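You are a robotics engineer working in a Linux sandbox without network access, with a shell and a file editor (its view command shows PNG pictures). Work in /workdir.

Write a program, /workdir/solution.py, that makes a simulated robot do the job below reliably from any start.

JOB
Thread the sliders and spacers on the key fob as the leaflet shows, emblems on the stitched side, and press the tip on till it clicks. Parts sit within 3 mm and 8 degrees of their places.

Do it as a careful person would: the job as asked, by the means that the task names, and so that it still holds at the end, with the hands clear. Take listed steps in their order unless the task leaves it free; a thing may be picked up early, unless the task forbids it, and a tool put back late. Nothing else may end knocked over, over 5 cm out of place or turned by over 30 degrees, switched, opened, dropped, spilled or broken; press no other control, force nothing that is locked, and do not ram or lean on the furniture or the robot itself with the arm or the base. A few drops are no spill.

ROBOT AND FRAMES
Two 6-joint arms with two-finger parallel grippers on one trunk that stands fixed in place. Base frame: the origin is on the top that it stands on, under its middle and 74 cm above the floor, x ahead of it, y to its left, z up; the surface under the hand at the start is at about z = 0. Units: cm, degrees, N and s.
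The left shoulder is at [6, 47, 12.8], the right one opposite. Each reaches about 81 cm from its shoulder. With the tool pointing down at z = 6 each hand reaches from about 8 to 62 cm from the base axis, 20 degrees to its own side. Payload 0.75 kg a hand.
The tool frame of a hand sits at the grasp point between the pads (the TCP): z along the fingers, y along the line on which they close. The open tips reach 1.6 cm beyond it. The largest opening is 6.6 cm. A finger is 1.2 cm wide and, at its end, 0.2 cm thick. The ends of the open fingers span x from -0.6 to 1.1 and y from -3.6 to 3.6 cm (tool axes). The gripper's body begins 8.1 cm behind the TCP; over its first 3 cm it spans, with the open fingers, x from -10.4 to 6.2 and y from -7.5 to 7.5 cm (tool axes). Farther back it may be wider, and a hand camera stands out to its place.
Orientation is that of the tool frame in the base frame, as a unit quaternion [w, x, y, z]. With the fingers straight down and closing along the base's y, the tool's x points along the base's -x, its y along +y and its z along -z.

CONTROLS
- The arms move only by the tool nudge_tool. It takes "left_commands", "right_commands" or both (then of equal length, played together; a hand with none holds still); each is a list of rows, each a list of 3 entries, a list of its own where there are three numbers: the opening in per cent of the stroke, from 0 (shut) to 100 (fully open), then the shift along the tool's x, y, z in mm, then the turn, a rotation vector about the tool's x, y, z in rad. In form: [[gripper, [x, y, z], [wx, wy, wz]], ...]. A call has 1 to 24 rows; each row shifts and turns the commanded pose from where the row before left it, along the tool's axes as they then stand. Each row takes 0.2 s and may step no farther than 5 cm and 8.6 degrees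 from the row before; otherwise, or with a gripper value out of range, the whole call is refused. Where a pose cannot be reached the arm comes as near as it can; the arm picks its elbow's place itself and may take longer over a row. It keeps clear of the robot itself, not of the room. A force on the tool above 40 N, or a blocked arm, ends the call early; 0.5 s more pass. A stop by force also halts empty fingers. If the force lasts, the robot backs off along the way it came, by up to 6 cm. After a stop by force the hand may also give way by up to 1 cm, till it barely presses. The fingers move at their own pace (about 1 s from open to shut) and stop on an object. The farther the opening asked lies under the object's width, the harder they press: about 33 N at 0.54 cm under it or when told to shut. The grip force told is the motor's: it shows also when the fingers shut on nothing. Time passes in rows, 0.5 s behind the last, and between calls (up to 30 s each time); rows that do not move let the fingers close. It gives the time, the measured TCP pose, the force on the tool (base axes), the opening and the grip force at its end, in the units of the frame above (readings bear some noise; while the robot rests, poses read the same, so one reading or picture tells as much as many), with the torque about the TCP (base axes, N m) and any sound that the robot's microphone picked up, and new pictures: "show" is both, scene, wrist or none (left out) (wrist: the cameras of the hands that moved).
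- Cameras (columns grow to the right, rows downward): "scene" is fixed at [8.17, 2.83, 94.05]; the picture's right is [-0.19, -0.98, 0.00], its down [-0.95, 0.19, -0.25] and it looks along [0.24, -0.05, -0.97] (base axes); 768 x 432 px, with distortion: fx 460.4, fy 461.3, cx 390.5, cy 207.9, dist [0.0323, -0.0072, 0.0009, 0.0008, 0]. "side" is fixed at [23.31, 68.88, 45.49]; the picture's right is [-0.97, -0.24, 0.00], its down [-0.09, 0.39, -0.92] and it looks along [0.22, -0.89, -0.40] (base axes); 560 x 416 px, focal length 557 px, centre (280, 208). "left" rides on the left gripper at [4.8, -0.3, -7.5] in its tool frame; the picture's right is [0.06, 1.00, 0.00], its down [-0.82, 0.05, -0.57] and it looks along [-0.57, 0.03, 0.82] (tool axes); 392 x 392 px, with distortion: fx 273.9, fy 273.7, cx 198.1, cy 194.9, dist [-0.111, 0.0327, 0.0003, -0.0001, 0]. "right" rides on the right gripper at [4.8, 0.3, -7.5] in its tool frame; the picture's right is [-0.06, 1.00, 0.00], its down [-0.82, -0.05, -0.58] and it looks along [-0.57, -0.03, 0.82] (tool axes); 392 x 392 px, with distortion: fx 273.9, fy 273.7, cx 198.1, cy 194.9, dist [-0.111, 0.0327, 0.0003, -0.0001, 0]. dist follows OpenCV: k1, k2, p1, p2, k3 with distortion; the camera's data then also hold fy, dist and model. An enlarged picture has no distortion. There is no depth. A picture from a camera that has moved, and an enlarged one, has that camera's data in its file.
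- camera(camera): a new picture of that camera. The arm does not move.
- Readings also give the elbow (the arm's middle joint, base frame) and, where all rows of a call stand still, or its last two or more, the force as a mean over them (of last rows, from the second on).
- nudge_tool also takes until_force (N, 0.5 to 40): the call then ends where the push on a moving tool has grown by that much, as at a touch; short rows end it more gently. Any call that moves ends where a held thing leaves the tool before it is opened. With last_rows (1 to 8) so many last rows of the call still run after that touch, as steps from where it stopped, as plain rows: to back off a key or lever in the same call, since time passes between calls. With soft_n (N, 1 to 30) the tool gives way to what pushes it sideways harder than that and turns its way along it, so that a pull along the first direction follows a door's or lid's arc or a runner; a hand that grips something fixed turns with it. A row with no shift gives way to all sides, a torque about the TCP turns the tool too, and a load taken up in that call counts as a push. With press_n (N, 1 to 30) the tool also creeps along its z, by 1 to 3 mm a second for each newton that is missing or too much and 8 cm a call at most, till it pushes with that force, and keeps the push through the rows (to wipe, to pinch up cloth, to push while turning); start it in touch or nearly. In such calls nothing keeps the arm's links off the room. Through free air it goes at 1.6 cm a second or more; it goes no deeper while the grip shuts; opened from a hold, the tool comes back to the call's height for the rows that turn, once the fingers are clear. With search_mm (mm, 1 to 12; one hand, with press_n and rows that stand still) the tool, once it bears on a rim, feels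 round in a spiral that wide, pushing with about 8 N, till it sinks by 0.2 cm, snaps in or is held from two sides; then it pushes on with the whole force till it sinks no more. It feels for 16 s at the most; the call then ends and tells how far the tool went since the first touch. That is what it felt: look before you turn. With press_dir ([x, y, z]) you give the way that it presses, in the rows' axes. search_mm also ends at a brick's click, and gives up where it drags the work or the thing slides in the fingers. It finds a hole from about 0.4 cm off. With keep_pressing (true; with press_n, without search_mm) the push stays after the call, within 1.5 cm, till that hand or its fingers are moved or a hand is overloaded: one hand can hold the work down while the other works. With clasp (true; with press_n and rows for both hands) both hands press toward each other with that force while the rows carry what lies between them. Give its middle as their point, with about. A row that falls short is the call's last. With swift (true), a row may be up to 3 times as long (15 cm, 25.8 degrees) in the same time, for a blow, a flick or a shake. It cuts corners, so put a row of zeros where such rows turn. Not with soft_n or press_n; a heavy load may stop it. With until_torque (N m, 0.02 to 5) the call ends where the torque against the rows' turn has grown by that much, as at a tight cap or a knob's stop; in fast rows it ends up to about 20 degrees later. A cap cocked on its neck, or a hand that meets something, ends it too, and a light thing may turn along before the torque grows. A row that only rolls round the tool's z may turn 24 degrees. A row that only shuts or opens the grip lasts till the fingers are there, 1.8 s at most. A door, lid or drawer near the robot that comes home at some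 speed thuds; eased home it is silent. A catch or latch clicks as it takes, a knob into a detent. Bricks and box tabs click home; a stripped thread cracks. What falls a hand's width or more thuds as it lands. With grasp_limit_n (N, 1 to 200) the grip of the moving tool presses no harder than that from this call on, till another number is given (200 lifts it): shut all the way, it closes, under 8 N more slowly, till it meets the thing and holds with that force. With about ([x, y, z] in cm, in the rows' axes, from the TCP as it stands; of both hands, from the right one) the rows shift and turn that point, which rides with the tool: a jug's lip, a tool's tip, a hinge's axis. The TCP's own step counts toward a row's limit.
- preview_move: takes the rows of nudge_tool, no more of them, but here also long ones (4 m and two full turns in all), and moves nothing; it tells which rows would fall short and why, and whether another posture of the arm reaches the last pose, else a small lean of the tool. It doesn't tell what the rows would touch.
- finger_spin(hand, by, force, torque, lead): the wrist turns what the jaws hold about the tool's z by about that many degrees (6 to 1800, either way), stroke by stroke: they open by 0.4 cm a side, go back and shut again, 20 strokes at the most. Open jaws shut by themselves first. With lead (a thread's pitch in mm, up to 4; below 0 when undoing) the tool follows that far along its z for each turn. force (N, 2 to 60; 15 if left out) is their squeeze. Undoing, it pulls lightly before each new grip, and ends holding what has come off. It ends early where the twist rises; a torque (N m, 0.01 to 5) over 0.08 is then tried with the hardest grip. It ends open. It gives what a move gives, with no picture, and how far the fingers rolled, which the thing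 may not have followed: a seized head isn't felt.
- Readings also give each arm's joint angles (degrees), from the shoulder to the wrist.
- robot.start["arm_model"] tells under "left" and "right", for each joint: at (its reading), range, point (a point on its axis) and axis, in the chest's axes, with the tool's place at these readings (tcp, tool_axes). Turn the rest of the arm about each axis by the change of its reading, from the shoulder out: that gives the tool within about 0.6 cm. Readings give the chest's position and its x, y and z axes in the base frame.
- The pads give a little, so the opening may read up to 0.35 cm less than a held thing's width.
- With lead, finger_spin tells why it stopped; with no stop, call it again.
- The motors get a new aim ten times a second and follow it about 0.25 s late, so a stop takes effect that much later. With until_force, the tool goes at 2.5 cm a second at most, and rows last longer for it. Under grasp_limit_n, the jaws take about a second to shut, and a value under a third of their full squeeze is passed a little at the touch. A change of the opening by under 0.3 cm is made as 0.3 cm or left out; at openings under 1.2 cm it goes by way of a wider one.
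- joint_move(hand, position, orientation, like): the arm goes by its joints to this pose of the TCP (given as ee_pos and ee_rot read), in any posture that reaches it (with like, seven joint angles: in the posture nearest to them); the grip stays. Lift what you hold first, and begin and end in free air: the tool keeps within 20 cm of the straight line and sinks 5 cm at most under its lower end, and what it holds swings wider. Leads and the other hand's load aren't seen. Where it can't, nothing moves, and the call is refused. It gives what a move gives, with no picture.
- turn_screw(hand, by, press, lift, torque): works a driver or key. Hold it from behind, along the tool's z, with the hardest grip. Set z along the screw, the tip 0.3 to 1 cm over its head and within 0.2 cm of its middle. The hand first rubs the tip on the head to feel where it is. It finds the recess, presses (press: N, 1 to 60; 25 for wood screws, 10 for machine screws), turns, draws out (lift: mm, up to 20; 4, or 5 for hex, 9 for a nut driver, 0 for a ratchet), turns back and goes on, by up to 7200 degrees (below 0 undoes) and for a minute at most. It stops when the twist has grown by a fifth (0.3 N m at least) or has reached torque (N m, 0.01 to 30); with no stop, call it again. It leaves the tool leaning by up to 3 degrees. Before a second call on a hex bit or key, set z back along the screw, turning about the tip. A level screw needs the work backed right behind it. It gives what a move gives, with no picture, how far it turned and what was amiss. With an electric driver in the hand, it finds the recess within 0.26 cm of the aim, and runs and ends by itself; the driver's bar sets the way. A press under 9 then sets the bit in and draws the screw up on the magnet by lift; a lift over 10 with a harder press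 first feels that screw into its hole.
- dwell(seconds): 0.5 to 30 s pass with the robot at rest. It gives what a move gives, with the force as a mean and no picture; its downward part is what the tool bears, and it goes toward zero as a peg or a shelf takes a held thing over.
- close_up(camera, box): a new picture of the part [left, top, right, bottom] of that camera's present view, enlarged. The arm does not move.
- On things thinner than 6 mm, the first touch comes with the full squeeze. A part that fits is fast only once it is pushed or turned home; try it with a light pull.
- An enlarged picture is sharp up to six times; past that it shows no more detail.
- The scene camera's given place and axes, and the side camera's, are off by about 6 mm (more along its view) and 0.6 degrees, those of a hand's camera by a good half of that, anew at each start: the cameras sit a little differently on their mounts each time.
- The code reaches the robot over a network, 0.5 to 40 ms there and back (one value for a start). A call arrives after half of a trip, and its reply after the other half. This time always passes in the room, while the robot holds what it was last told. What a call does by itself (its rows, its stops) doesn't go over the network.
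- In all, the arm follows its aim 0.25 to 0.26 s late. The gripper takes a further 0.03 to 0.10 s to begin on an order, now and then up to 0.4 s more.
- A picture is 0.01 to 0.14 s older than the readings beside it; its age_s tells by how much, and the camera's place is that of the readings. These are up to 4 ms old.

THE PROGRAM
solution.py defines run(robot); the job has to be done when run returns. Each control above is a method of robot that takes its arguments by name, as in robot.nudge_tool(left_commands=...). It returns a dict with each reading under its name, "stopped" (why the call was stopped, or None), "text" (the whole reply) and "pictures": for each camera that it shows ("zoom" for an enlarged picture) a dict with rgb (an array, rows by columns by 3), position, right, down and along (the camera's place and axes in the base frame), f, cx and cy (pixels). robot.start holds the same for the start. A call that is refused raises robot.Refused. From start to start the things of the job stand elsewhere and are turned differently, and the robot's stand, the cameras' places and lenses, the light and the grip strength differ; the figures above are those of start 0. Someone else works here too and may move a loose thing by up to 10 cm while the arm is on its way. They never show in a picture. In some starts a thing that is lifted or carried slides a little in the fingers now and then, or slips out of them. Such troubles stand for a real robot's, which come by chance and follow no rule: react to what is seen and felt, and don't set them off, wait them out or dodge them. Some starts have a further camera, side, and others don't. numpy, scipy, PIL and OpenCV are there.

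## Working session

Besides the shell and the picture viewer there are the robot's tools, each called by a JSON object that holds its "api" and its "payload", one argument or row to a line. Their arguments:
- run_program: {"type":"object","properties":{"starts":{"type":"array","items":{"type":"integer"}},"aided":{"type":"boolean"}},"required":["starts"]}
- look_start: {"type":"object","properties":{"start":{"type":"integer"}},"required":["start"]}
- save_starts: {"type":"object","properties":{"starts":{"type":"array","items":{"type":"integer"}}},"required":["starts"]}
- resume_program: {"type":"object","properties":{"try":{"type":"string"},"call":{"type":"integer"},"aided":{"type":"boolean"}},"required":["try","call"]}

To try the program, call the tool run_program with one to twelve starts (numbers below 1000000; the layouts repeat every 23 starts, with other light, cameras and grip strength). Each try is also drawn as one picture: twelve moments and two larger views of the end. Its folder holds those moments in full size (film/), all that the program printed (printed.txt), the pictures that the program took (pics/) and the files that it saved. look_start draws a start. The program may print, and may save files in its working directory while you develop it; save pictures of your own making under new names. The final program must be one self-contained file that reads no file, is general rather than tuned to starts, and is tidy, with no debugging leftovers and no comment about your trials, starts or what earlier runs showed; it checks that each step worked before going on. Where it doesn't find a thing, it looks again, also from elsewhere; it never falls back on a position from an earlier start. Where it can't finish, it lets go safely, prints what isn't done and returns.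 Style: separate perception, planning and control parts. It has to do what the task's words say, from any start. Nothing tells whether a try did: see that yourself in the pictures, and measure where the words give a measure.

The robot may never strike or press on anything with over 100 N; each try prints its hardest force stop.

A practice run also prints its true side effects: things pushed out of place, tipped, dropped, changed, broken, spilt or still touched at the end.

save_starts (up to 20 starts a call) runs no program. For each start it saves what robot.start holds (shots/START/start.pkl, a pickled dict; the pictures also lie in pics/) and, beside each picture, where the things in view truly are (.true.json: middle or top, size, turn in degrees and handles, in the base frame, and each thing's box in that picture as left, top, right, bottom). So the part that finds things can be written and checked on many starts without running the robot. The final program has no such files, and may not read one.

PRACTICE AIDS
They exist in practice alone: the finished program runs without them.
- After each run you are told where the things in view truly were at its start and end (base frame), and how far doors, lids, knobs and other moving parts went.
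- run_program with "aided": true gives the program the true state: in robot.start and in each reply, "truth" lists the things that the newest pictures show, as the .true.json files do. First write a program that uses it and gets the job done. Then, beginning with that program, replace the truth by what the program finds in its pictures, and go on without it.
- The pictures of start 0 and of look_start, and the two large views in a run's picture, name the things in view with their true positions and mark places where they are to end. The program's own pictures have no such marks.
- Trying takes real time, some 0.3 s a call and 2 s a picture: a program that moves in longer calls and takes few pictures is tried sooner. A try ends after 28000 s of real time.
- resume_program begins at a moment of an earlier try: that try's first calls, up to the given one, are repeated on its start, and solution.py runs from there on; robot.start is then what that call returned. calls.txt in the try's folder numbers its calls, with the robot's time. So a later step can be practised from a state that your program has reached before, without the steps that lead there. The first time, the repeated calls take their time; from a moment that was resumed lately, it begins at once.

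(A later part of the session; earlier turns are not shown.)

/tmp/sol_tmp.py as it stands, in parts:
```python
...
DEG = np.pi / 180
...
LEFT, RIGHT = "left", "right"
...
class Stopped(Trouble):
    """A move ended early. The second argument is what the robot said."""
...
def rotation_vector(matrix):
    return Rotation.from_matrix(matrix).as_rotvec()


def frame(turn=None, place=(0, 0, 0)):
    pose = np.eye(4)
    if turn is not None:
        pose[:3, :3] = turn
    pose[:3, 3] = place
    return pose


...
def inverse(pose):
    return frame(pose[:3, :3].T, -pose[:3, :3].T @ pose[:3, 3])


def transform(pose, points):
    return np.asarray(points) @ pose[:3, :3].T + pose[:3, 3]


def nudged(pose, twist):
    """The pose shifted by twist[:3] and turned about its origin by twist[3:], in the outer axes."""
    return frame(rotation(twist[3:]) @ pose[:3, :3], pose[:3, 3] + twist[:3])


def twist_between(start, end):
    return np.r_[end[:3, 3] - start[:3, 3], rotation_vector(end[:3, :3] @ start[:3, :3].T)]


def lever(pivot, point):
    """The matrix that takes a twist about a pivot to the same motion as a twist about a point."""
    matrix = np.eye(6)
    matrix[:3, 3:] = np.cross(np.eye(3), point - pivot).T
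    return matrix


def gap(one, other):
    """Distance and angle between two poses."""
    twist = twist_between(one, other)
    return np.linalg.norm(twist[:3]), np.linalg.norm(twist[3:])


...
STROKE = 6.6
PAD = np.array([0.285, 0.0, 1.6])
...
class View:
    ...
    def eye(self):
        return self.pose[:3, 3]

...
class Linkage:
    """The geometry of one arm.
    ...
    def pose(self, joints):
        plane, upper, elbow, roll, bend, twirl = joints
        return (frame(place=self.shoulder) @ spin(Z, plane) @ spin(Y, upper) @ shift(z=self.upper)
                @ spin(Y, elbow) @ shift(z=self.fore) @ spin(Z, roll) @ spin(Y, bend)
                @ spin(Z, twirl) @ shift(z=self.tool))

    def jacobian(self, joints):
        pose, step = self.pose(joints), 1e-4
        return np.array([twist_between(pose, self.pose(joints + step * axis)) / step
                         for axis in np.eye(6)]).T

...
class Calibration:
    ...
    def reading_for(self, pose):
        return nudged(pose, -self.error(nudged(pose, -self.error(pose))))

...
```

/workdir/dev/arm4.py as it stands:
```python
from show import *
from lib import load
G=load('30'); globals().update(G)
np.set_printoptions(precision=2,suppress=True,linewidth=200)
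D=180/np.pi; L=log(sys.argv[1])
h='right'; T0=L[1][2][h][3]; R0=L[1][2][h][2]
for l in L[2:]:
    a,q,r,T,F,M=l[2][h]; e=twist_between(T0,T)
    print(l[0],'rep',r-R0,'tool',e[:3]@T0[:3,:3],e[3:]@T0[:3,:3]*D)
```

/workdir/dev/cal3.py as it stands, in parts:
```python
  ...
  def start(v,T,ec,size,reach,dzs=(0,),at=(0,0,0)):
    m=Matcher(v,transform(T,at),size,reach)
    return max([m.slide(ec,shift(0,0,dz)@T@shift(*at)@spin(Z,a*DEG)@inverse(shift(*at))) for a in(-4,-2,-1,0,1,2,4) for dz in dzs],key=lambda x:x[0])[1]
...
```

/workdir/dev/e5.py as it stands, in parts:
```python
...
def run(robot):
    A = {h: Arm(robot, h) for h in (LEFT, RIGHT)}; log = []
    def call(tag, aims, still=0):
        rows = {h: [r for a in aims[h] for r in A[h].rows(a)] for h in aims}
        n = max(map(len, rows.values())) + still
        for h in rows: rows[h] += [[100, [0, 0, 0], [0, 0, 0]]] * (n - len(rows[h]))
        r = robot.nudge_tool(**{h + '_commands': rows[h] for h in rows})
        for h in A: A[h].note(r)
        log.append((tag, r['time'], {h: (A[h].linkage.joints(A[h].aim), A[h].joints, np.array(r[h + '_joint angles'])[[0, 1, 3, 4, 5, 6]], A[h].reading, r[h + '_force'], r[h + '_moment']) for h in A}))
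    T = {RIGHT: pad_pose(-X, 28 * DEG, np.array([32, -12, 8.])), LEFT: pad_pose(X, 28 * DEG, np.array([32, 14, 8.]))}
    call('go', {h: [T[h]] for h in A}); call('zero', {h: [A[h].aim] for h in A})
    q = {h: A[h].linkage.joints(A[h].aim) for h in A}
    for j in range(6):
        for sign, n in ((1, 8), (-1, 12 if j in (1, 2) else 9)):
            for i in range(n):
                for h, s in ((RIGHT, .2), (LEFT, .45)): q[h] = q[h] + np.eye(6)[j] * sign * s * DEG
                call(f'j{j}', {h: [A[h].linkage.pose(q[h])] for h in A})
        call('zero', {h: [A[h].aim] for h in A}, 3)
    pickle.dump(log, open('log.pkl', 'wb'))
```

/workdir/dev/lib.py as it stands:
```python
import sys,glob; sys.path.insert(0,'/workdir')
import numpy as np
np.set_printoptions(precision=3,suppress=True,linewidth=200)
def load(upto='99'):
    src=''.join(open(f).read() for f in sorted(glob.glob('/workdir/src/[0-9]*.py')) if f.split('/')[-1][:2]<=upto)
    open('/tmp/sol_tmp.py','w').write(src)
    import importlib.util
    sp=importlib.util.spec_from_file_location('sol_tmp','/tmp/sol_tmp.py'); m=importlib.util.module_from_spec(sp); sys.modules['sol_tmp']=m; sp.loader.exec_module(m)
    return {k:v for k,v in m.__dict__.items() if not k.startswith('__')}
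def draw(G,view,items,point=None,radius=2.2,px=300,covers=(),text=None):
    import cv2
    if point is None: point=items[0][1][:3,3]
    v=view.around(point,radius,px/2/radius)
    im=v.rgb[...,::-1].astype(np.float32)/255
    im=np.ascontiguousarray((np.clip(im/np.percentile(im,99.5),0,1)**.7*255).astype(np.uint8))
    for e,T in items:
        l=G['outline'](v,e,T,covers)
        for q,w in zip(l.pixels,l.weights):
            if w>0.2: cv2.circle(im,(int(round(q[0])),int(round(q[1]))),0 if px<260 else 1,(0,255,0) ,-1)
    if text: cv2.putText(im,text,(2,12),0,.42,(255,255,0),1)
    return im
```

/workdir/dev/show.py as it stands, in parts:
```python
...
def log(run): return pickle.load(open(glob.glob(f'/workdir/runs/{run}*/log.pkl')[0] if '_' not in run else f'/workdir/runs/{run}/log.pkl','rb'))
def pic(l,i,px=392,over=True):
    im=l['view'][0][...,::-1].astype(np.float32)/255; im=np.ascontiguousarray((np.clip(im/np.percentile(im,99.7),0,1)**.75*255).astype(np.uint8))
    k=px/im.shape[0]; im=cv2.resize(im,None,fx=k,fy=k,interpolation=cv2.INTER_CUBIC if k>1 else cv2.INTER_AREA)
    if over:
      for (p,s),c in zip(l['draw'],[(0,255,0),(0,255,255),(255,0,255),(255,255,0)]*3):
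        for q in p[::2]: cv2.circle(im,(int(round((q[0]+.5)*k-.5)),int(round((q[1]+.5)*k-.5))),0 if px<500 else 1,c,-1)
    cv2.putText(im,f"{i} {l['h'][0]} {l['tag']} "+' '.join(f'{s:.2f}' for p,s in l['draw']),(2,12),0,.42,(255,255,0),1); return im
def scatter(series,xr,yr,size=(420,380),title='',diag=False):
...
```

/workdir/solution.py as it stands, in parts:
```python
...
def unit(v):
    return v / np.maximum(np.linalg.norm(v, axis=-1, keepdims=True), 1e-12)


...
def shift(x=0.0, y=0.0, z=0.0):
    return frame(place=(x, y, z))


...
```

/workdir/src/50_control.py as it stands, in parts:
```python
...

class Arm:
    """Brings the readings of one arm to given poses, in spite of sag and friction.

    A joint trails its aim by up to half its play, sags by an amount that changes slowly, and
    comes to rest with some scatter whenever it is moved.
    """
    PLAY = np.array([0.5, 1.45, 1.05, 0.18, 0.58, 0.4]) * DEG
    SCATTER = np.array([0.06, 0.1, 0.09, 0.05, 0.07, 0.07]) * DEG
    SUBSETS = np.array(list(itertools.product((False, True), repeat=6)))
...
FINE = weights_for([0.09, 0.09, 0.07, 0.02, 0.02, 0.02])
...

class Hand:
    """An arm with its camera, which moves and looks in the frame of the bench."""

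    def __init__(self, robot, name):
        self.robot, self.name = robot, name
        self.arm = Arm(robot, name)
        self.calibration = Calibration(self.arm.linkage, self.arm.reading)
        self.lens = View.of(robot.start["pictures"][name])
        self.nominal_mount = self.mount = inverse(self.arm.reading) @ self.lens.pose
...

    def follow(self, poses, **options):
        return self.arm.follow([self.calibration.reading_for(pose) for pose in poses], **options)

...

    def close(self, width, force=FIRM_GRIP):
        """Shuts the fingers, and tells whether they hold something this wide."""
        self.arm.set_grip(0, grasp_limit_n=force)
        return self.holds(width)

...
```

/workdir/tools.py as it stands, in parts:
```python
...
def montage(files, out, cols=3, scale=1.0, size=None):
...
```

```bash
cd /workdir && python3 dev/arm4.py 011_start1
```

```text
tiny rep [0. 0. 0. 0. 0. 0.] tool [0.01 0.   0.  ] [0. 0. 0.]
tiny rep [ 0.   0.   0.   0.  -0.1 -0.1] tool [ 0.04 -0.02  0.05] [0. 0. 0.]
tiny rep [-0.1  0.   0.1  0.  -0.1 -0.2] tool [ 0.07 -0.1   0.03] [ 0.16  0.   -0.04]
tiny rep [-0.1  0.   0.1  0.  -0.1 -0.2] tool [ 0.09 -0.09  0.03] [ 0.16  0.   -0.04]
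tiny rep [-0.1  0.1  0.1  0.  -0.1 -0.2] tool [ 0.09 -0.09  0.04] [0. 0. 0.]
tiny rep [-0.1  0.1  0.1  0.  -0.1  0. ] tool [ 0.1  -0.08  0.05] [0.2  0.   0.12]
tinyx rep [-0.1  0.1  0.1  0.  -0.1  0. ] tool [ 0.11 -0.08  0.06] [0.04 0.   0.16]
tinyx rep [-0.1  0.1  0.1  0.  -0.1  0. ] tool [ 0.15 -0.04  0.1 ] [0.04 0.   0.16]
tinyx rep [-0.1  0.1  0.1  0.  -0.1  0. ] tool [ 0.16 -0.03  0.11] [0.04 0.   0.16]
tinyx rep [-0.1  0.1  0.1  0.  -0.1  0. ] tool [ 0.17 -0.03  0.12] [0.04 0.   0.16]
tinyx rep [-0.1  0.1  0.2  0.  -0.1  0. ] tool [ 0.17 -0.02  0.12] [0.04 0.16 0.16]
tinyx rep [-0.1  0.1  0.2  0.  -0.1  0. ] tool [ 0.17 -0.01  0.13] [0.04 0.16 0.16]
rollAB rep [-0.1  0.1  0.2  0.   0.2  2.2] tool [0.23 0.08 0.13] [-0.23  0.16  2.4 ]
rollAB rep [-0.1  0.1  0.2 -0.1  0.2  0.6] tool [0.25 0.07 0.13] [-0.21  0.26  0.81]
rollAB rep [-0.1  0.2  0.1 -0.2  0.2  2.4] tool [0.28 0.06 0.13] [-0.17  0.42  2.3 ]
rollAB rep [-0.1  0.2  0.2  0.   0.1  0.6] tool [0.22 0.04 0.14] [-0.18  0.18  0.63]
rollAB rep [-0.1  0.2  0.2  0.2  0.1  1.6] tool [0.16 0.05 0.16] [-0.27  0.08  1.91]
rollAB rep [-0.1  0.2  0.2  0.2  0.1  0.4] tool [0.18 0.04 0.16] [-0.23  0.08  0.73]
rollAB rep [-0.1  0.2  0.2  0.   0.1  2.1] tool [0.25 0.03 0.17] [-0.11  0.16  2.2 ]
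rollAB rep [-0.1  0.2  0.2  0.   0.1  0.5] tool [0.25 0.03 0.17] [-0.18  0.18  0.63]
yAB rep [ 0.8  0.2  1.2  0.  -0.6  1. ] tool [0.4  0.82 0.67] [-0.75  0.75  0.69]
yAB rep [ 0.1  0.3  0.3 -0.1 -0.1  0.5] tool [0.26 0.17 0.32] [-0.28  0.43  0.57]
yAB rep [ 0.8  0.3  0.7 -0.2 -0.2  1.2] tool [0.25 0.74 0.61] [-0.79  0.74  0.53]
yAB rep [ 0.1  0.3  0.1 -0.2  0.2  0.7] tool [0.22 0.13 0.24] [-0.28  0.43  0.57]
yAB rep [ 0.8  0.2  1.1 -0.2 -0.4  1. ] tool [0.44 0.78 0.65] [-0.69  0.84  0.59]
yAB rep [ 0.   0.2  0.5 -0.2  0.1  0.5] tool [0.43 0.22 0.29] [-0.43  0.59  0.61]
yAB rep [ 0.8 -0.1  1.2 -0.2 -0.2  1.2] tool [0.37 0.86 0.53] [-0.75  0.75  0.69]
yAB rep [ 0.1  0.   0.3 -0.2  0.1  0.7] tool [0.24 0.23 0.14] [-0.26  0.41  0.65]
y rep [ 0.9  0.   1.1 -0.2 -0.2  1.3] tool [0.32 0.88 0.57] [-0.83  0.67  0.71]
y rep [ 0.9  0.   1.1 -0.2 -0.3  1.3] tool [0.33 0.91 0.58] [-0.75  0.75  0.69]
y rep [ 1.   0.   1.2 -0.3 -0.4  1.4] tool [0.33 0.94 0.58] [-0.75  0.75  0.69]
y rep [ 1.  -0.1  1.2 -0.3 -0.4  1.4] tool [0.33 0.95 0.57] [-0.75  0.75  0.69]
y rep [ 1.1 -0.1  1.4 -0.3 -0.6  1.4] tool [0.35 0.97 0.62] [-0.59  0.75  0.65]
y rep [ 1.1 -0.1  1.4 -0.3 -0.7  1.4] tool [0.36 0.97 0.61] [-0.59  0.75  0.65]
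y rep [ 1.2 -0.1  1.7 -0.3 -0.8  1.4] tool [0.49 1.08 0.68] [-0.67  0.82  0.67]
y rep [ 1.2 -0.2  1.7 -0.3 -0.8  1.4] tool [0.45 1.06 0.67] [-0.59  0.75  0.65]
y rep [ 1.3 -0.2  1.7 -0.3 -0.8  1.6] tool [0.4  1.2  0.69] [-0.65  0.84  0.75]
y rep [ 1.3 -0.3  1.8 -0.3 -0.9  1.6] tool [0.42 1.22 0.7 ] [-0.65  0.84  0.75]
y rep [ 1.3 -0.3  1.9 -0.3 -0.9  1.6] tool [0.45 1.23 0.72] [-0.65  0.84  0.75]
y rep [ 1.5 -0.3  1.9 -0.3 -1.   1.6] tool [0.37 1.29 0.74] [-0.59  0.75  0.65]
y rep [ 1.5 -0.4  1.9 -0.3 -1.   1.8] tool [0.36 1.29 0.7 ] [-0.55  0.75  0.81]
y rep [ 1.5 -0.4  1.9 -0.3 -1.   1.8] tool [0.36 1.3  0.7 ] [-0.55  0.75  0.81]
y rep [ 1.5 -0.6  2.  -0.3 -1.   1.9] tool [0.33 1.38 0.6 ] [-0.55  0.75  0.81]
roll rep [ 1.6 -0.6  2.1 -0.1 -1.   2. ] tool [0.29 1.42 0.6 ] [-0.67  0.59  1.  ]
roll rep [ 1.6 -0.6  2.1 -0.4 -1.   3. ] tool [0.35 1.44 0.62] [-0.57  0.85  1.73]
roll rep [ 1.6 -0.6  2.1 -0.4 -1.   3. ] tool [0.35 1.44 0.62] [-0.57  0.85  1.73]
roll rep [ 1.6 -0.7  2.1 -0.4 -1.   3. ] tool [0.35 1.45 0.6 ] [-0.57  0.85  1.73]
roll rep [ 1.6 -0.7  2.5 -0.1 -1.5  3. ] tool [0.45 1.5  0.73] [-0.57  0.57  2.06]
roll rep [ 1.6 -0.7  2.6  0.  -1.5  3. ] tool [0.46 1.51 0.74] [-0.57  0.57  2.06]
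roll rep [ 1.6 -0.7  2.6  0.  -1.5  3. ] tool [0.45 1.52 0.71] [-0.57  0.57  2.06]
roll rep [ 1.6 -0.7  2.6  0.  -1.6  3. ] tool [0.45 1.52 0.71] [-0.57  0.57  2.06]
roll rep [ 1.6 -0.8  2.6 -0.3 -1.   3.2] tool [0.59 1.65 0.7 ] [-0.96  1.    2.16]
roll rep [ 1.6 -0.8  2.6 -0.1 -1.   3.2] tool [0.54 1.66 0.69] [-0.94  0.83  2.24]
roll rep [ 1.6 -0.8  2.6 -0.1 -1.   3.2] tool [0.53 1.66 0.69] [-0.94  0.83  2.24]
roll rep [ 1.6 -0.8  2.6 -0.1 -1.   3.2] tool [0.53 1.66 0.68] [-0.86  0.75  2.22]
roll rep [ 1.6 -0.8  2.6 -0.1 -1.   3.2] tool [0.51 1.67 0.66] [-0.86  0.75  2.22]
roll rep [ 1.6 -0.8  2.6 -0.1 -1.   3.2] tool [0.5  1.67 0.65] [-0.86  0.75  2.22]
roll rep [ 1.6 -0.8  2.6 -0.1 -1.1  3.2] tool [0.49 1.65 0.65] [-0.82  0.75  2.38]
roll rep [ 1.6 -0.8  2.6  0.  -1.1  4. ] tool [0.48 1.65 0.65] [-0.82  0.75  3.05]
roll rep [ 1.6 -0.9  2.6  0.  -1.1  4. ] tool [0.47 1.65 0.64] [-0.72  0.65  3.11]
roll rep [ 1.6 -0.9  2.6  0.  -1.1  4. ] tool [0.47 1.65 0.64] [-0.72  0.65  3.11]
roll rep [ 1.6 -0.9  2.6  0.  -1.1  4. ] tool [0.47 1.65 0.63] [-0.72  0.65  3.11]
roll rep [ 1.6 -0.9  2.6  0.1 -1.1  4. ] tool [0.46 1.64 0.6 ] [-0.72  0.65  3.11]
roll rep [ 1.6 -0.9  2.6  0.1 -1.1  4. ] tool [0.45 1.64 0.6 ] [-0.72  0.65  3.11]
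roll rep [ 1.6 -0.9  2.6  0.1 -1.1  4. ] tool [0.45 1.63 0.59] [-0.8   0.57  3.13]
roll rep [ 1.6 -0.9  2.6 -0.2 -1.1  4.6] tool [0.5  1.62 0.59] [-0.76  0.81  3.62]
roll rep [ 1.6 -0.9  2.6 -0.2 -1.1  4.6] tool [0.49 1.62 0.57] [-0.76  0.81  3.62]
roll rep [ 1.6 -0.9  2.6  0.1 -1.4  4.6] tool [0.38 1.57 0.59] [-0.62  0.4   3.83]
```

```bash
cd /workdir && python3 - <<'E'
s=open('dev/e5.py').read()
i=s.index("    q = {h:"); j=s.index("    pickle.dump")
s=s[:i]+'''    rng = np.random.default_rng(int(robot.start['pictures']['scene']['position'][0]*100) % 1000)
    home = {h: A[h].aim for h in A}; last = {h: X for h in A}
    for i in range(130):
        aims = {}
        for h in A:
            d = unit(rng.normal(size=3) + (2.0 * last[h] if i % 4 else 0) + 0.5 * (home[h] - A[h].aim)[:3, 3]); last[h] = d
            aims[h] = [shift(*d * np.exp(rng.uniform(np.log(.1), np.log(1.2)))) @ A[h].aim]
        call('rnd', aims, int(i % 3 == 0))
'''+s[j:]
open('dev/e7.py','w').write(s)
E
cat src/[0-5]*.py dev/e7.py > solution.py
```

```text
(no output)
```

{"api": "run_program", "payload": {
  "starts": [1,7],
  "aided": true
}}

```text
start 1: the program ran to its end; ended at 110 s after 132 calls; force stops 0; side effects: none; picture: runs/012_start1/film.png
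truly, at the start (base frame, cm): slider key fob middle [32.7, 3.7, 2.0], turned 90.0 degrees; blue slider middle [36.8, -13.2, 2.0], turned 38.0 degrees; brass spacer middle [49.3, -9.5, 2.0], turned 56.0 degrees; white slider middle [49.3, 19.1, 2.0], turned -88.0 degrees; brass spacer middle [42.8, -8.2, 2.0], turned -105.0 degrees; red slider middle [43.9, 6.5, 2.0], turned -70.0 degrees; brass spacer middle [32.8, 19.3, 2.0], turned 120.0 degrees; yellow slider middle [46.7, 11.1, 2.0], turned 7.0 degrees; brass spacer middle [45.3, 1.9, 2.0], turned -99.0 degrees; green slider middle [26.8, 27.6, 2.0], turned -36.0 degrees; silver strap tip middle [29.2, -14.9, 2.0], turned -90.0 degrees; key fob board middle [35.7, 2.2, 0.7], turned -90.0 degrees; key fob leaflet middle [65.8, -2.3, 13.3], turned -93.0 degrees
truly, at the end (base frame, cm): slider key fob middle [32.7, 3.7, 2.0], turned 90.0 degrees; blue slider middle [36.8, -13.2, 2.0], turned 38.0 degrees; brass spacer middle [49.3, -9.5, 2.0], turned 56.0 degrees; white slider middle [49.3, 19.1, 2.0], turned -88.0 degrees; brass spacer middle [42.8, -8.2, 2.0], turned -105.0 degrees; red slider middle [43.9, 6.5, 2.0], turned -70.0 degrees; brass spacer middle [32.8, 19.3, 2.0], turned 120.0 degrees; yellow slider middle [46.7, 11.1, 2.0], turned 7.0 degrees; brass spacer middle [45.3, 1.9, 2.0], turned -99.0 degrees; green slider middle [26.8, 27.6, 2.0], turned -36.0 degrees; silver strap tip middle [29.2, -14.9, 2.0], turned -90.0 degrees; key fob board middle [35.7, 2.2, 0.7], turned -90.0 degrees; key fob leaflet middle [65.8, -2.3, 13.3], turned -93.0 degrees; yellow duster middle [31.2, 55.9, 2.3], its own corners [[42.1, 58.5, 0.2], [32.7, 56.9, 0.1], [23.5, 46.8, 0.1], [33.2, 58.8, 6.2]], 20%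 lying open

start 7: the program ran to its end; ended at 106 s after 132 calls; force stops 0; side effects: none; picture: runs/012_start7/film.png
truly, at the start (base frame, cm): slider key fob middle [30.8, 3.7, 2.0], turned 89.0 degrees; blue slider middle [42.8, 5.2, 2.0], turned -136.0 degrees; brass spacer middle [45.2, -1.2, 2.0], turned -62.0 degrees; white slider middle [37.8, -9.2, 2.0], turned 157.0 degrees; brass spacer middle [45.3, -16.6, 2.0], turned 123.0 degrees; red slider middle [42.3, -5.7, 2.0], turned 63.0 degrees; brass spacer middle [32.0, 17.5, 2.0], turned 94.0 degrees; yellow slider middle [36.2, 0.9, 2.0], turned -35.0 degrees; brass spacer middle [47.5, 5.3, 2.0], turned -176.0 degrees; green slider middle [34.9, 31.7, 2.0], turned -126.0 degrees; silver strap tip middle [27.0, -14.7, 2.0], turned -91.0 degrees; key fob board middle [33.8, 2.2, 0.7], turned -91.0 degrees; key fob leaflet middle [66.9, -1.0, 13.3], turned -90.0 degrees
truly, at the end (base frame, cm): slider key fob middle [30.8, 3.7, 2.0], turned 89.0 degrees; blue slider middle [42.8, 5.2, 2.0], turned -136.0 degrees; brass spacer middle [45.2, -1.2, 2.0], turned -62.0 degrees; white slider middle [37.8, -9.2, 2.0], turned 157.0 degrees; brass spacer middle [45.3, -16.6, 2.0], turned 123.0 degrees; red slider middle [42.3, -5.7, 2.0], turned 63.0 degrees; brass spacer middle [32.0, 17.5, 2.0], turned 94.0 degrees; yellow slider middle [36.2, 0.9, 2.0], turned -35.0 degrees; brass spacer middle [47.5, 5.3, 2.0], turned -176.0 degrees; green slider middle [34.9, 31.7, 2.0], turned -126.0 degrees; silver strap tip middle [27.0, -14.7, 2.0], turned -91.0 degrees; key fob board middle [33.8, 2.2, 0.7], turned -91.0 degrees; key fob leaflet middle [66.9, -1.0, 13.3], turned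 -90.0 degrees; yellow duster middle [31.2, 55.9, 2.3], its own corners [[42.1, 58.5, 0.2], [32.7, 56.8, 0.1], [23.5, 46.8, 0.1], [33.3, 58.8, 6.2]], 20% lying open
```

```bash
cd /workdir && cat > dev/arm5.py <<'E'
from show import *
from lib import load
G=load('30'); globals().update(G)
np.set_printoptions(precision=2,suppress=True,linewidth=200)
D=180/np.pi; ims=[]
for run in ('012_start1','012_start7'):
  L=log(run)
  for h in ('right','left'):
    A=np.array([l[2][h][0] for l in L[1:]])*D; Q=np.array([l[2][h][1] for l in L[1:]])*D; t=np.array([l[1] for l in L[1:]])
    out=[]
    for j in range(6):
        def res(x):
            w,c,k=x[:3]; p=Q[:-1,j]+k*(A[1:,j]+c-Q[:-1,j]); return np.clip(p,A[1:,j]+c-w/2,A[1:,j]+c+w/2)-Q[1:,j]
        e=Q[:,j]-A[:,j]; r=least_squares(res,[np.ptp(e)*.6,e.mean(),.02]); out.append((*r.x,r.fun.std()))
        if run=='012_start1' and h=='right': ims.append(scatter([(np.c_[A[1:,j]-Q[:-1,j]+r.x[1],np.diff(Q[:,j])],(255,0,0))],(-2,2),(-1.5,1.5),title=f'joint {j}'))
    print(run,h); print(np.array(out).T)
montage(ims,'v/a.png',3)
E
python3 dev/arm5.py
```

```text
012_start1 right
[[ 0.39  1.42  0.89  0.34  0.54  0.4 ]
 [ 0.02  0.07  0.24  0.13 -0.19 -0.26]
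 [ 0.12  0.09  0.22  0.46  0.42  0.42]
 [ 0.08  0.09  0.13  0.1   0.12  0.14]]
012_start1 left
[[ 0.31  1.34  0.89  0.33  0.36  0.45]
 [-0.08  0.08  0.16 -0.06 -0.12 -0.04]
 [ 0.33  0.08  0.22  0.23  0.35  0.37]
 [ 0.09  0.09  0.12  0.1   0.1   0.17]]
012_start7 right
[[ 0.32  1.33  0.88  0.46  0.46  0.49]
 [-0.03  0.13  0.12  0.24 -0.02 -0.3 ]
 [ 0.35  0.09  0.22  0.38  0.29  0.59]
 [ 0.08  0.07  0.11  0.14  0.11  0.21]]
012_start7 left
[[ 0.27  1.31  0.88  0.3   0.53  0.35]
 [-0.01  0.04  0.21 -0.07  0.01  0.08]
 [ 0.28  0.03  0.18  0.33  0.35  0.59]
 [ 0.09  0.06  0.09  0.11  0.09  0.16]]
```

View /workdir/v/a.png

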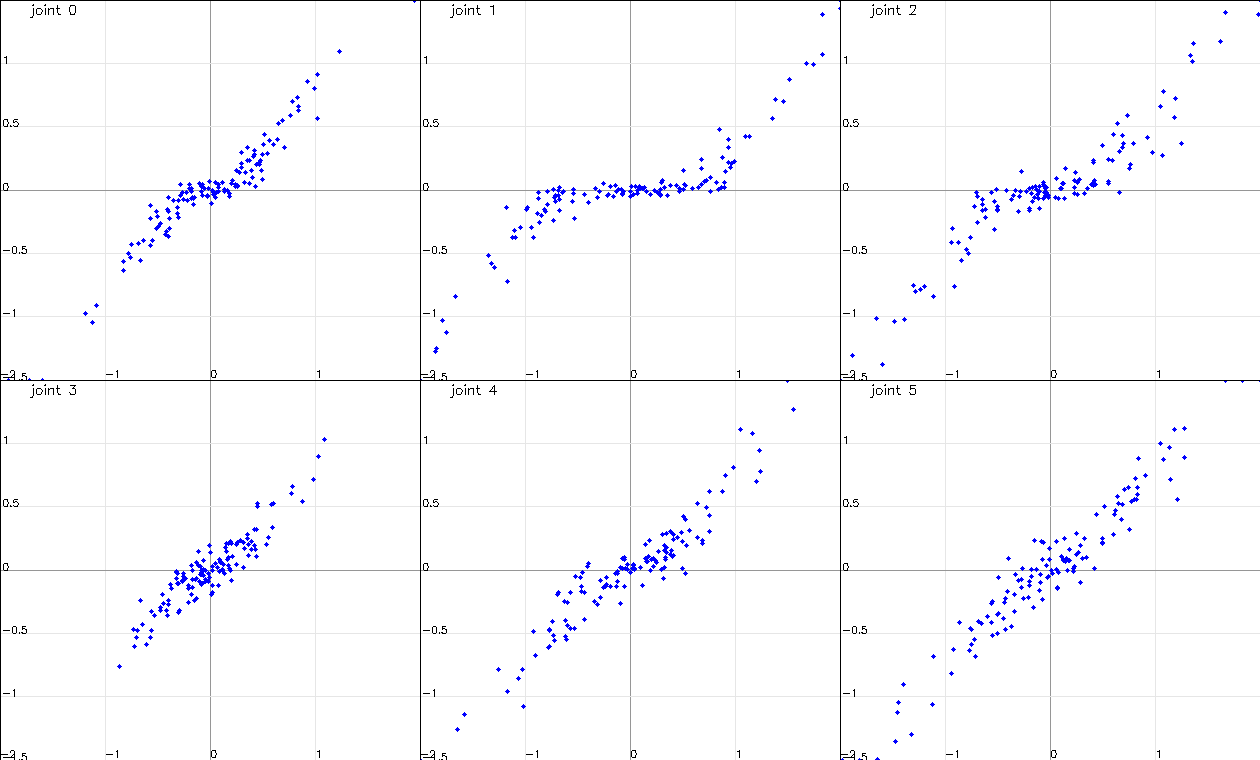

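```bash
cd /workdir && cat > dev/arm6.py <<'E'
from show import *
from lib import load
G=load('30'); globals().update(G)
np.set_printoptions(precision=3,suppress=True,linewidth=200)
st=pickle.load(open('shots/0/start.pkl','rb')); Lk={h:Linkage(st,h) for h in (LEFT,RIGHT)}
D=180/np.pi; S=[]
for run in ('012_start1','012_start7'):
  L=log(run)
  for h in ('right','left'):
    A=np.array([l[2][h][0] for l in L[1:]])*D; Q=np.array([l[2][h][1] for l in L[1:]])*D
    T=Lk[h].pose(Q[0]/D); J=(lever(T[:3,3],transform(T,PAD))@Lk[h].jacobian(Q.mean(0)/D))[:3]/D
    S.append((A,Q,J,np.array([Lk[h].pose(a/D)[:3,3] for a in A])))
def f(e,w,k,s): 
    return k*e+(1-k)*(s*np.logaddexp(0,(e-w/2)/s)-s*np.logaddexp(0,(-e-w/2)/s))
def res(x,raw=False):
    out=[]
    for i,(A,Q,J,P) in enumerate(S):
        e=A[1:]+x[13+6*i:19+6*i]-Q[:-1]; r=np.diff(Q,axis=0)-f(e,x[:6],x[6:12],x[12]); out.append(r)
    return out if raw else np.concatenate(out).ravel()
r=least_squares(res,np.r_[.4,1.4,.9,.3,.5,.4,np.full(6,.1),.1,np.zeros(24)]); print(r.x[:6],r.x[6:12],r.x[12]); print(r.x[13:].reshape(4,6))
for (A,Q,J,P),e in zip(S,res(r.x,True)):
    p=e@J.T; mv=np.linalg.norm(np.diff(Q,axis=0)@J.T,axis=1)
    print('joint',e.std(0),'pad',p.std(0),'small',p[mv<.25].std(0),'autocorr',[round(np.corrcoef(p[1:,k],p[:-1,k])[0,1],2) for k in range(3)])
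    for k in range(3):
        best=max((abs(np.mean((p[:,k]-p[:,k].mean())*np.exp(2j*np.pi*P[1:,k]/qq)))/p[:,k].std(),qq) for qq in (.05,.1,.2,.25,.5)); print('  axis',k,np.round(best,2),end='')
    print()
print(np.corrcoef(res(r.x,True)[0].T).round(1))
E
python3 dev/arm6.py
```

```text
[0.013 1.408 1.053 0.495 0.636 0.819] [-23.778   0.034   0.15    0.23    0.251   0.471] 0.08198717675073759
[[ 0.015  0.071  0.238  0.134 -0.182 -0.258]
 [-0.082  0.074  0.157 -0.062 -0.121 -0.031]
 [-0.03   0.131  0.115  0.243 -0.018 -0.305]
 [-0.011  0.042  0.209 -0.074  0.013  0.089]]
joint [0.089 0.091 0.129 0.099 0.127 0.136] pad [0.068 0.053 0.07 ] small [0.054 0.047 0.057] autocorr [np.float64(0.38), np.float64(0.46), np.float64(0.36)]
  axis 0 [0.19 0.25]  axis 1 [0.1 0.1]  axis 2 [0.12 0.5 ]
joint [0.096 0.091 0.122 0.097 0.11  0.17 ] pad [0.059 0.06  0.064] small [0.048 0.051 0.049] autocorr [np.float64(0.34), np.float64(0.23), np.float64(0.3)]
  axis 0 [0.09 0.1 ]  axis 1 [0.11 0.2 ]  axis 2 [0.08 0.05]
joint [0.082 0.074 0.108 0.14  0.106 0.209] pad [0.05  0.044 0.055] small [0.046 0.038 0.041] autocorr [np.float64(0.19), np.float64(0.31), np.float64(0.33)]
  axis 0 [0.13 0.25]  axis 1 [0.15 0.05]  axis 2 [0.09 0.25]
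joint [0.094 0.065 0.093 0.11  0.096 0.166] pad [0.057 0.048 0.053] small [0.046 0.039 0.039] autocorr [np.float64(0.28), np.float64(0.26), np.float64(0.13)]
  axis 0 [0.14 0.05]  axis 1 [0.16 0.05]  axis 2 [0.1  0.05]
[[ 1.  -0.   0.2 -0.3 -0.3  0.5]
 [-0.   1.  -0.4  0.1 -0.  -0.2]
 [ 0.2 -0.4  1.   0.3 -0.5 -0.2]
 [-0.3  0.1  0.3  1.  -0.3 -0.8]
 [-0.3 -0.  -0.5 -0.3  1.   0.1]
 [ 0.5 -0.2 -0.2 -0.8  0.1  1. ]]
```

```bash
cd /workdir && python3 - <<'E'
s=open('src/50_control.py').read()
i=s.index('class Arm:'); j=s.index('class Hand:')
s=s[:i]+'''ROUGH, FINE = np.eye(3) / 0.4, np.eye(3) / 0.13
FIRM_GRIP, LIGHT_GRIP = 200, 6


class Arm:
    """Brings the readings of one arm to given poses, in spite of sag and friction.

    Friction keeps a joint from following a share of what it is asked, up to its trail. Its sag
    changes slowly, and is learnt from where it comes to rest.
    """
    STICK = np.array([0.75, 0.97, 0.85, 0.77, 0.75, 0.55])
    TRAIL = np.array([0.16, 0.68, 0.45, 0.19, 0.24, 0.21]) * DEG

    def __init__(self, robot, name):
        self.robot, self.name = robot, name
        self.linkage = Linkage(robot.start, name)
        self.note(robot.start)
        self.aim, self.sag, self.grip = self.reading, np.zeros(6), 100.0

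    def note(self, reply):
        turn = Rotation.from_quat(np.roll(reply[f"{self.name}_ee_rot"], -1)).as_matrix()
        self.reading = frame(turn, reply[f"{self.name}_ee_pos"])
        self.opening = reply[f"{self.name}_opening"]

    @property
    def joints(self):
        return self.linkage.joints(self.reading)

    def rest(self, joints, aim):
        """Where joints come to rest that are drawn toward these aims."""
        goal = aim + self.sag
        return goal - np.clip(self.STICK * (goal - joints), -self.TRAIL, self.TRAIL)

    def rows(self, aim):
        """The rows that lead on to an aim, which is then taken as commanded."""
        start, twist = self.aim, twist_between(self.aim, aim)
        count = int(max(np.divide(gap(start, aim), (4.8, 8.2 * DEG)))) + 1
        rows = []
        for share in np.arange(1, count + 1) / count:
            following = nudged(start, share * twist)
            step = inverse(self.aim) @ following
            rows.append([self.grip, (10 * step[:3, 3]).tolist(), rotation_vector(step[:3, :3]).tolist()])
            self.aim = following
        return rows

    def send(self, aims, **options):
        """Plays the aims, and gives what the robot said."""
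        rows = [row for aim in aims for row in self.rows(aim)]
        said = ""
        for first in range(0, len(rows), 24):
            reply = self.robot.nudge_tool(**{f"{self.name}_commands": rows[first:first + 24]}, **options)
            self.note(reply)
            said += reply["text"]
            if reply["stopped"]:
                self.aim = self.linkage.pose(self.joints - self.sag)
                raise Stopped(f"the {self.name} arm was stopped: {reply['stopped']}", said)
        return said

    def play(self, aims):
        """Plays the aims in free air, and learns the sag from the outcome."""
        start = expected = self.joints
        for aim in self.linkage.joints(np.array(aims)):
            expected = self.rest(expected, aim)
        self.send(aims)
        self.sag += np.clip(np.abs(expected - start) / DEG, 0.2, 0.8) * (self.joints - expected)

    def follow(self, readings):
        """Goes through these readings, with each joint aimed ahead by its trail."""
        path = self.linkage.joints(np.array(readings))
        steps = np.diff(path, axis=0, prepend=[self.joints])
        leads = np.clip(steps * self.STICK / (1 - self.STICK), -self.TRAIL, self.TRAIL)
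        self.play([self.linkage.pose(joints) for joints in path + leads - self.sag])

    def shift_for(self, way, weights):
        """The shift of the aim that moves the pad this way. Turns are too coarse for fine work."""
        joints, aim = self.joints, self.linkage.joints(self.aim)
        jacobian = self.linkage.jacobian(joints)
        to_joints = np.linalg.inv(jacobian)[:, :3]
        to_pad = (lever(self.reading[:3, 3], transform(self.reading, PAD)) @ jacobian)[:3]

        def misses(step):
            moved = to_pad @ (self.rest(joints, aim + to_joints @ step) - joints)
            return np.r_[weights @ (moved - way), 0.03 * np.linalg.norm(weights, 2) * step]

        return shift(*least_squares(misses, way, diff_step=0.05).x)

    def miss(self, target):
        return transform(target, PAD) - transform(self.reading, PAD)

    def trim(self, target, weights):
        self.play([self.shift_for(self.miss(target), weights) @ self.aim])

    def set_grip(self, opening, **options):
        self.grip = float(np.clip(100 * opening / STROKE, 0, 100))
        return self.send([self.aim] * 2, **options)


'''+s[j:]
i=s.index('    def follow(self, poses'); j=s.index('    def close(self')
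s=s[:i]+'''    def follow(self, poses):
        self.arm.follow([self.calibration.reading_for(pose) for pose in poses])

    def move(self, pose, step=0.8):
        """Goes straight to a pose."""
        start = self.pose
        count = int(max(np.divide(gap(start, pose), (step, 4 * DEG)))) + 1
        twist = twist_between(start, pose)
        self.follow([nudged(start, twist * (i + 1) / count) for i in range(count)])

    def settle(self, pose, weights=FINE, tries=3):
        """Shifts the hand till its pad is where this pose has it. Weights are inverse tolerances."""
        target = self.calibration.reading_for(pose)
        for _ in range(tries):
            if np.linalg.norm(weights @ self.arm.miss(target)) > 1:
                self.arm.trim(target, weights)

    def go(self, pose, weights=FINE):
        self.move(pose)
        self.settle(pose, weights)

'''+s[j:]
open('src/50_control.py','w').write(s)
E
python3 - <<'E'
import sys; sys.path.insert(0,'/workdir/dev')
from show import *
a=log('009_start1')['looks']; b=log('009_start7')['looks']
montage([pic(a[20],21,640,False),pic(b[16],17,640,True)],'/workdir/v/a.png',2)
E
```

```text
(no output)
```

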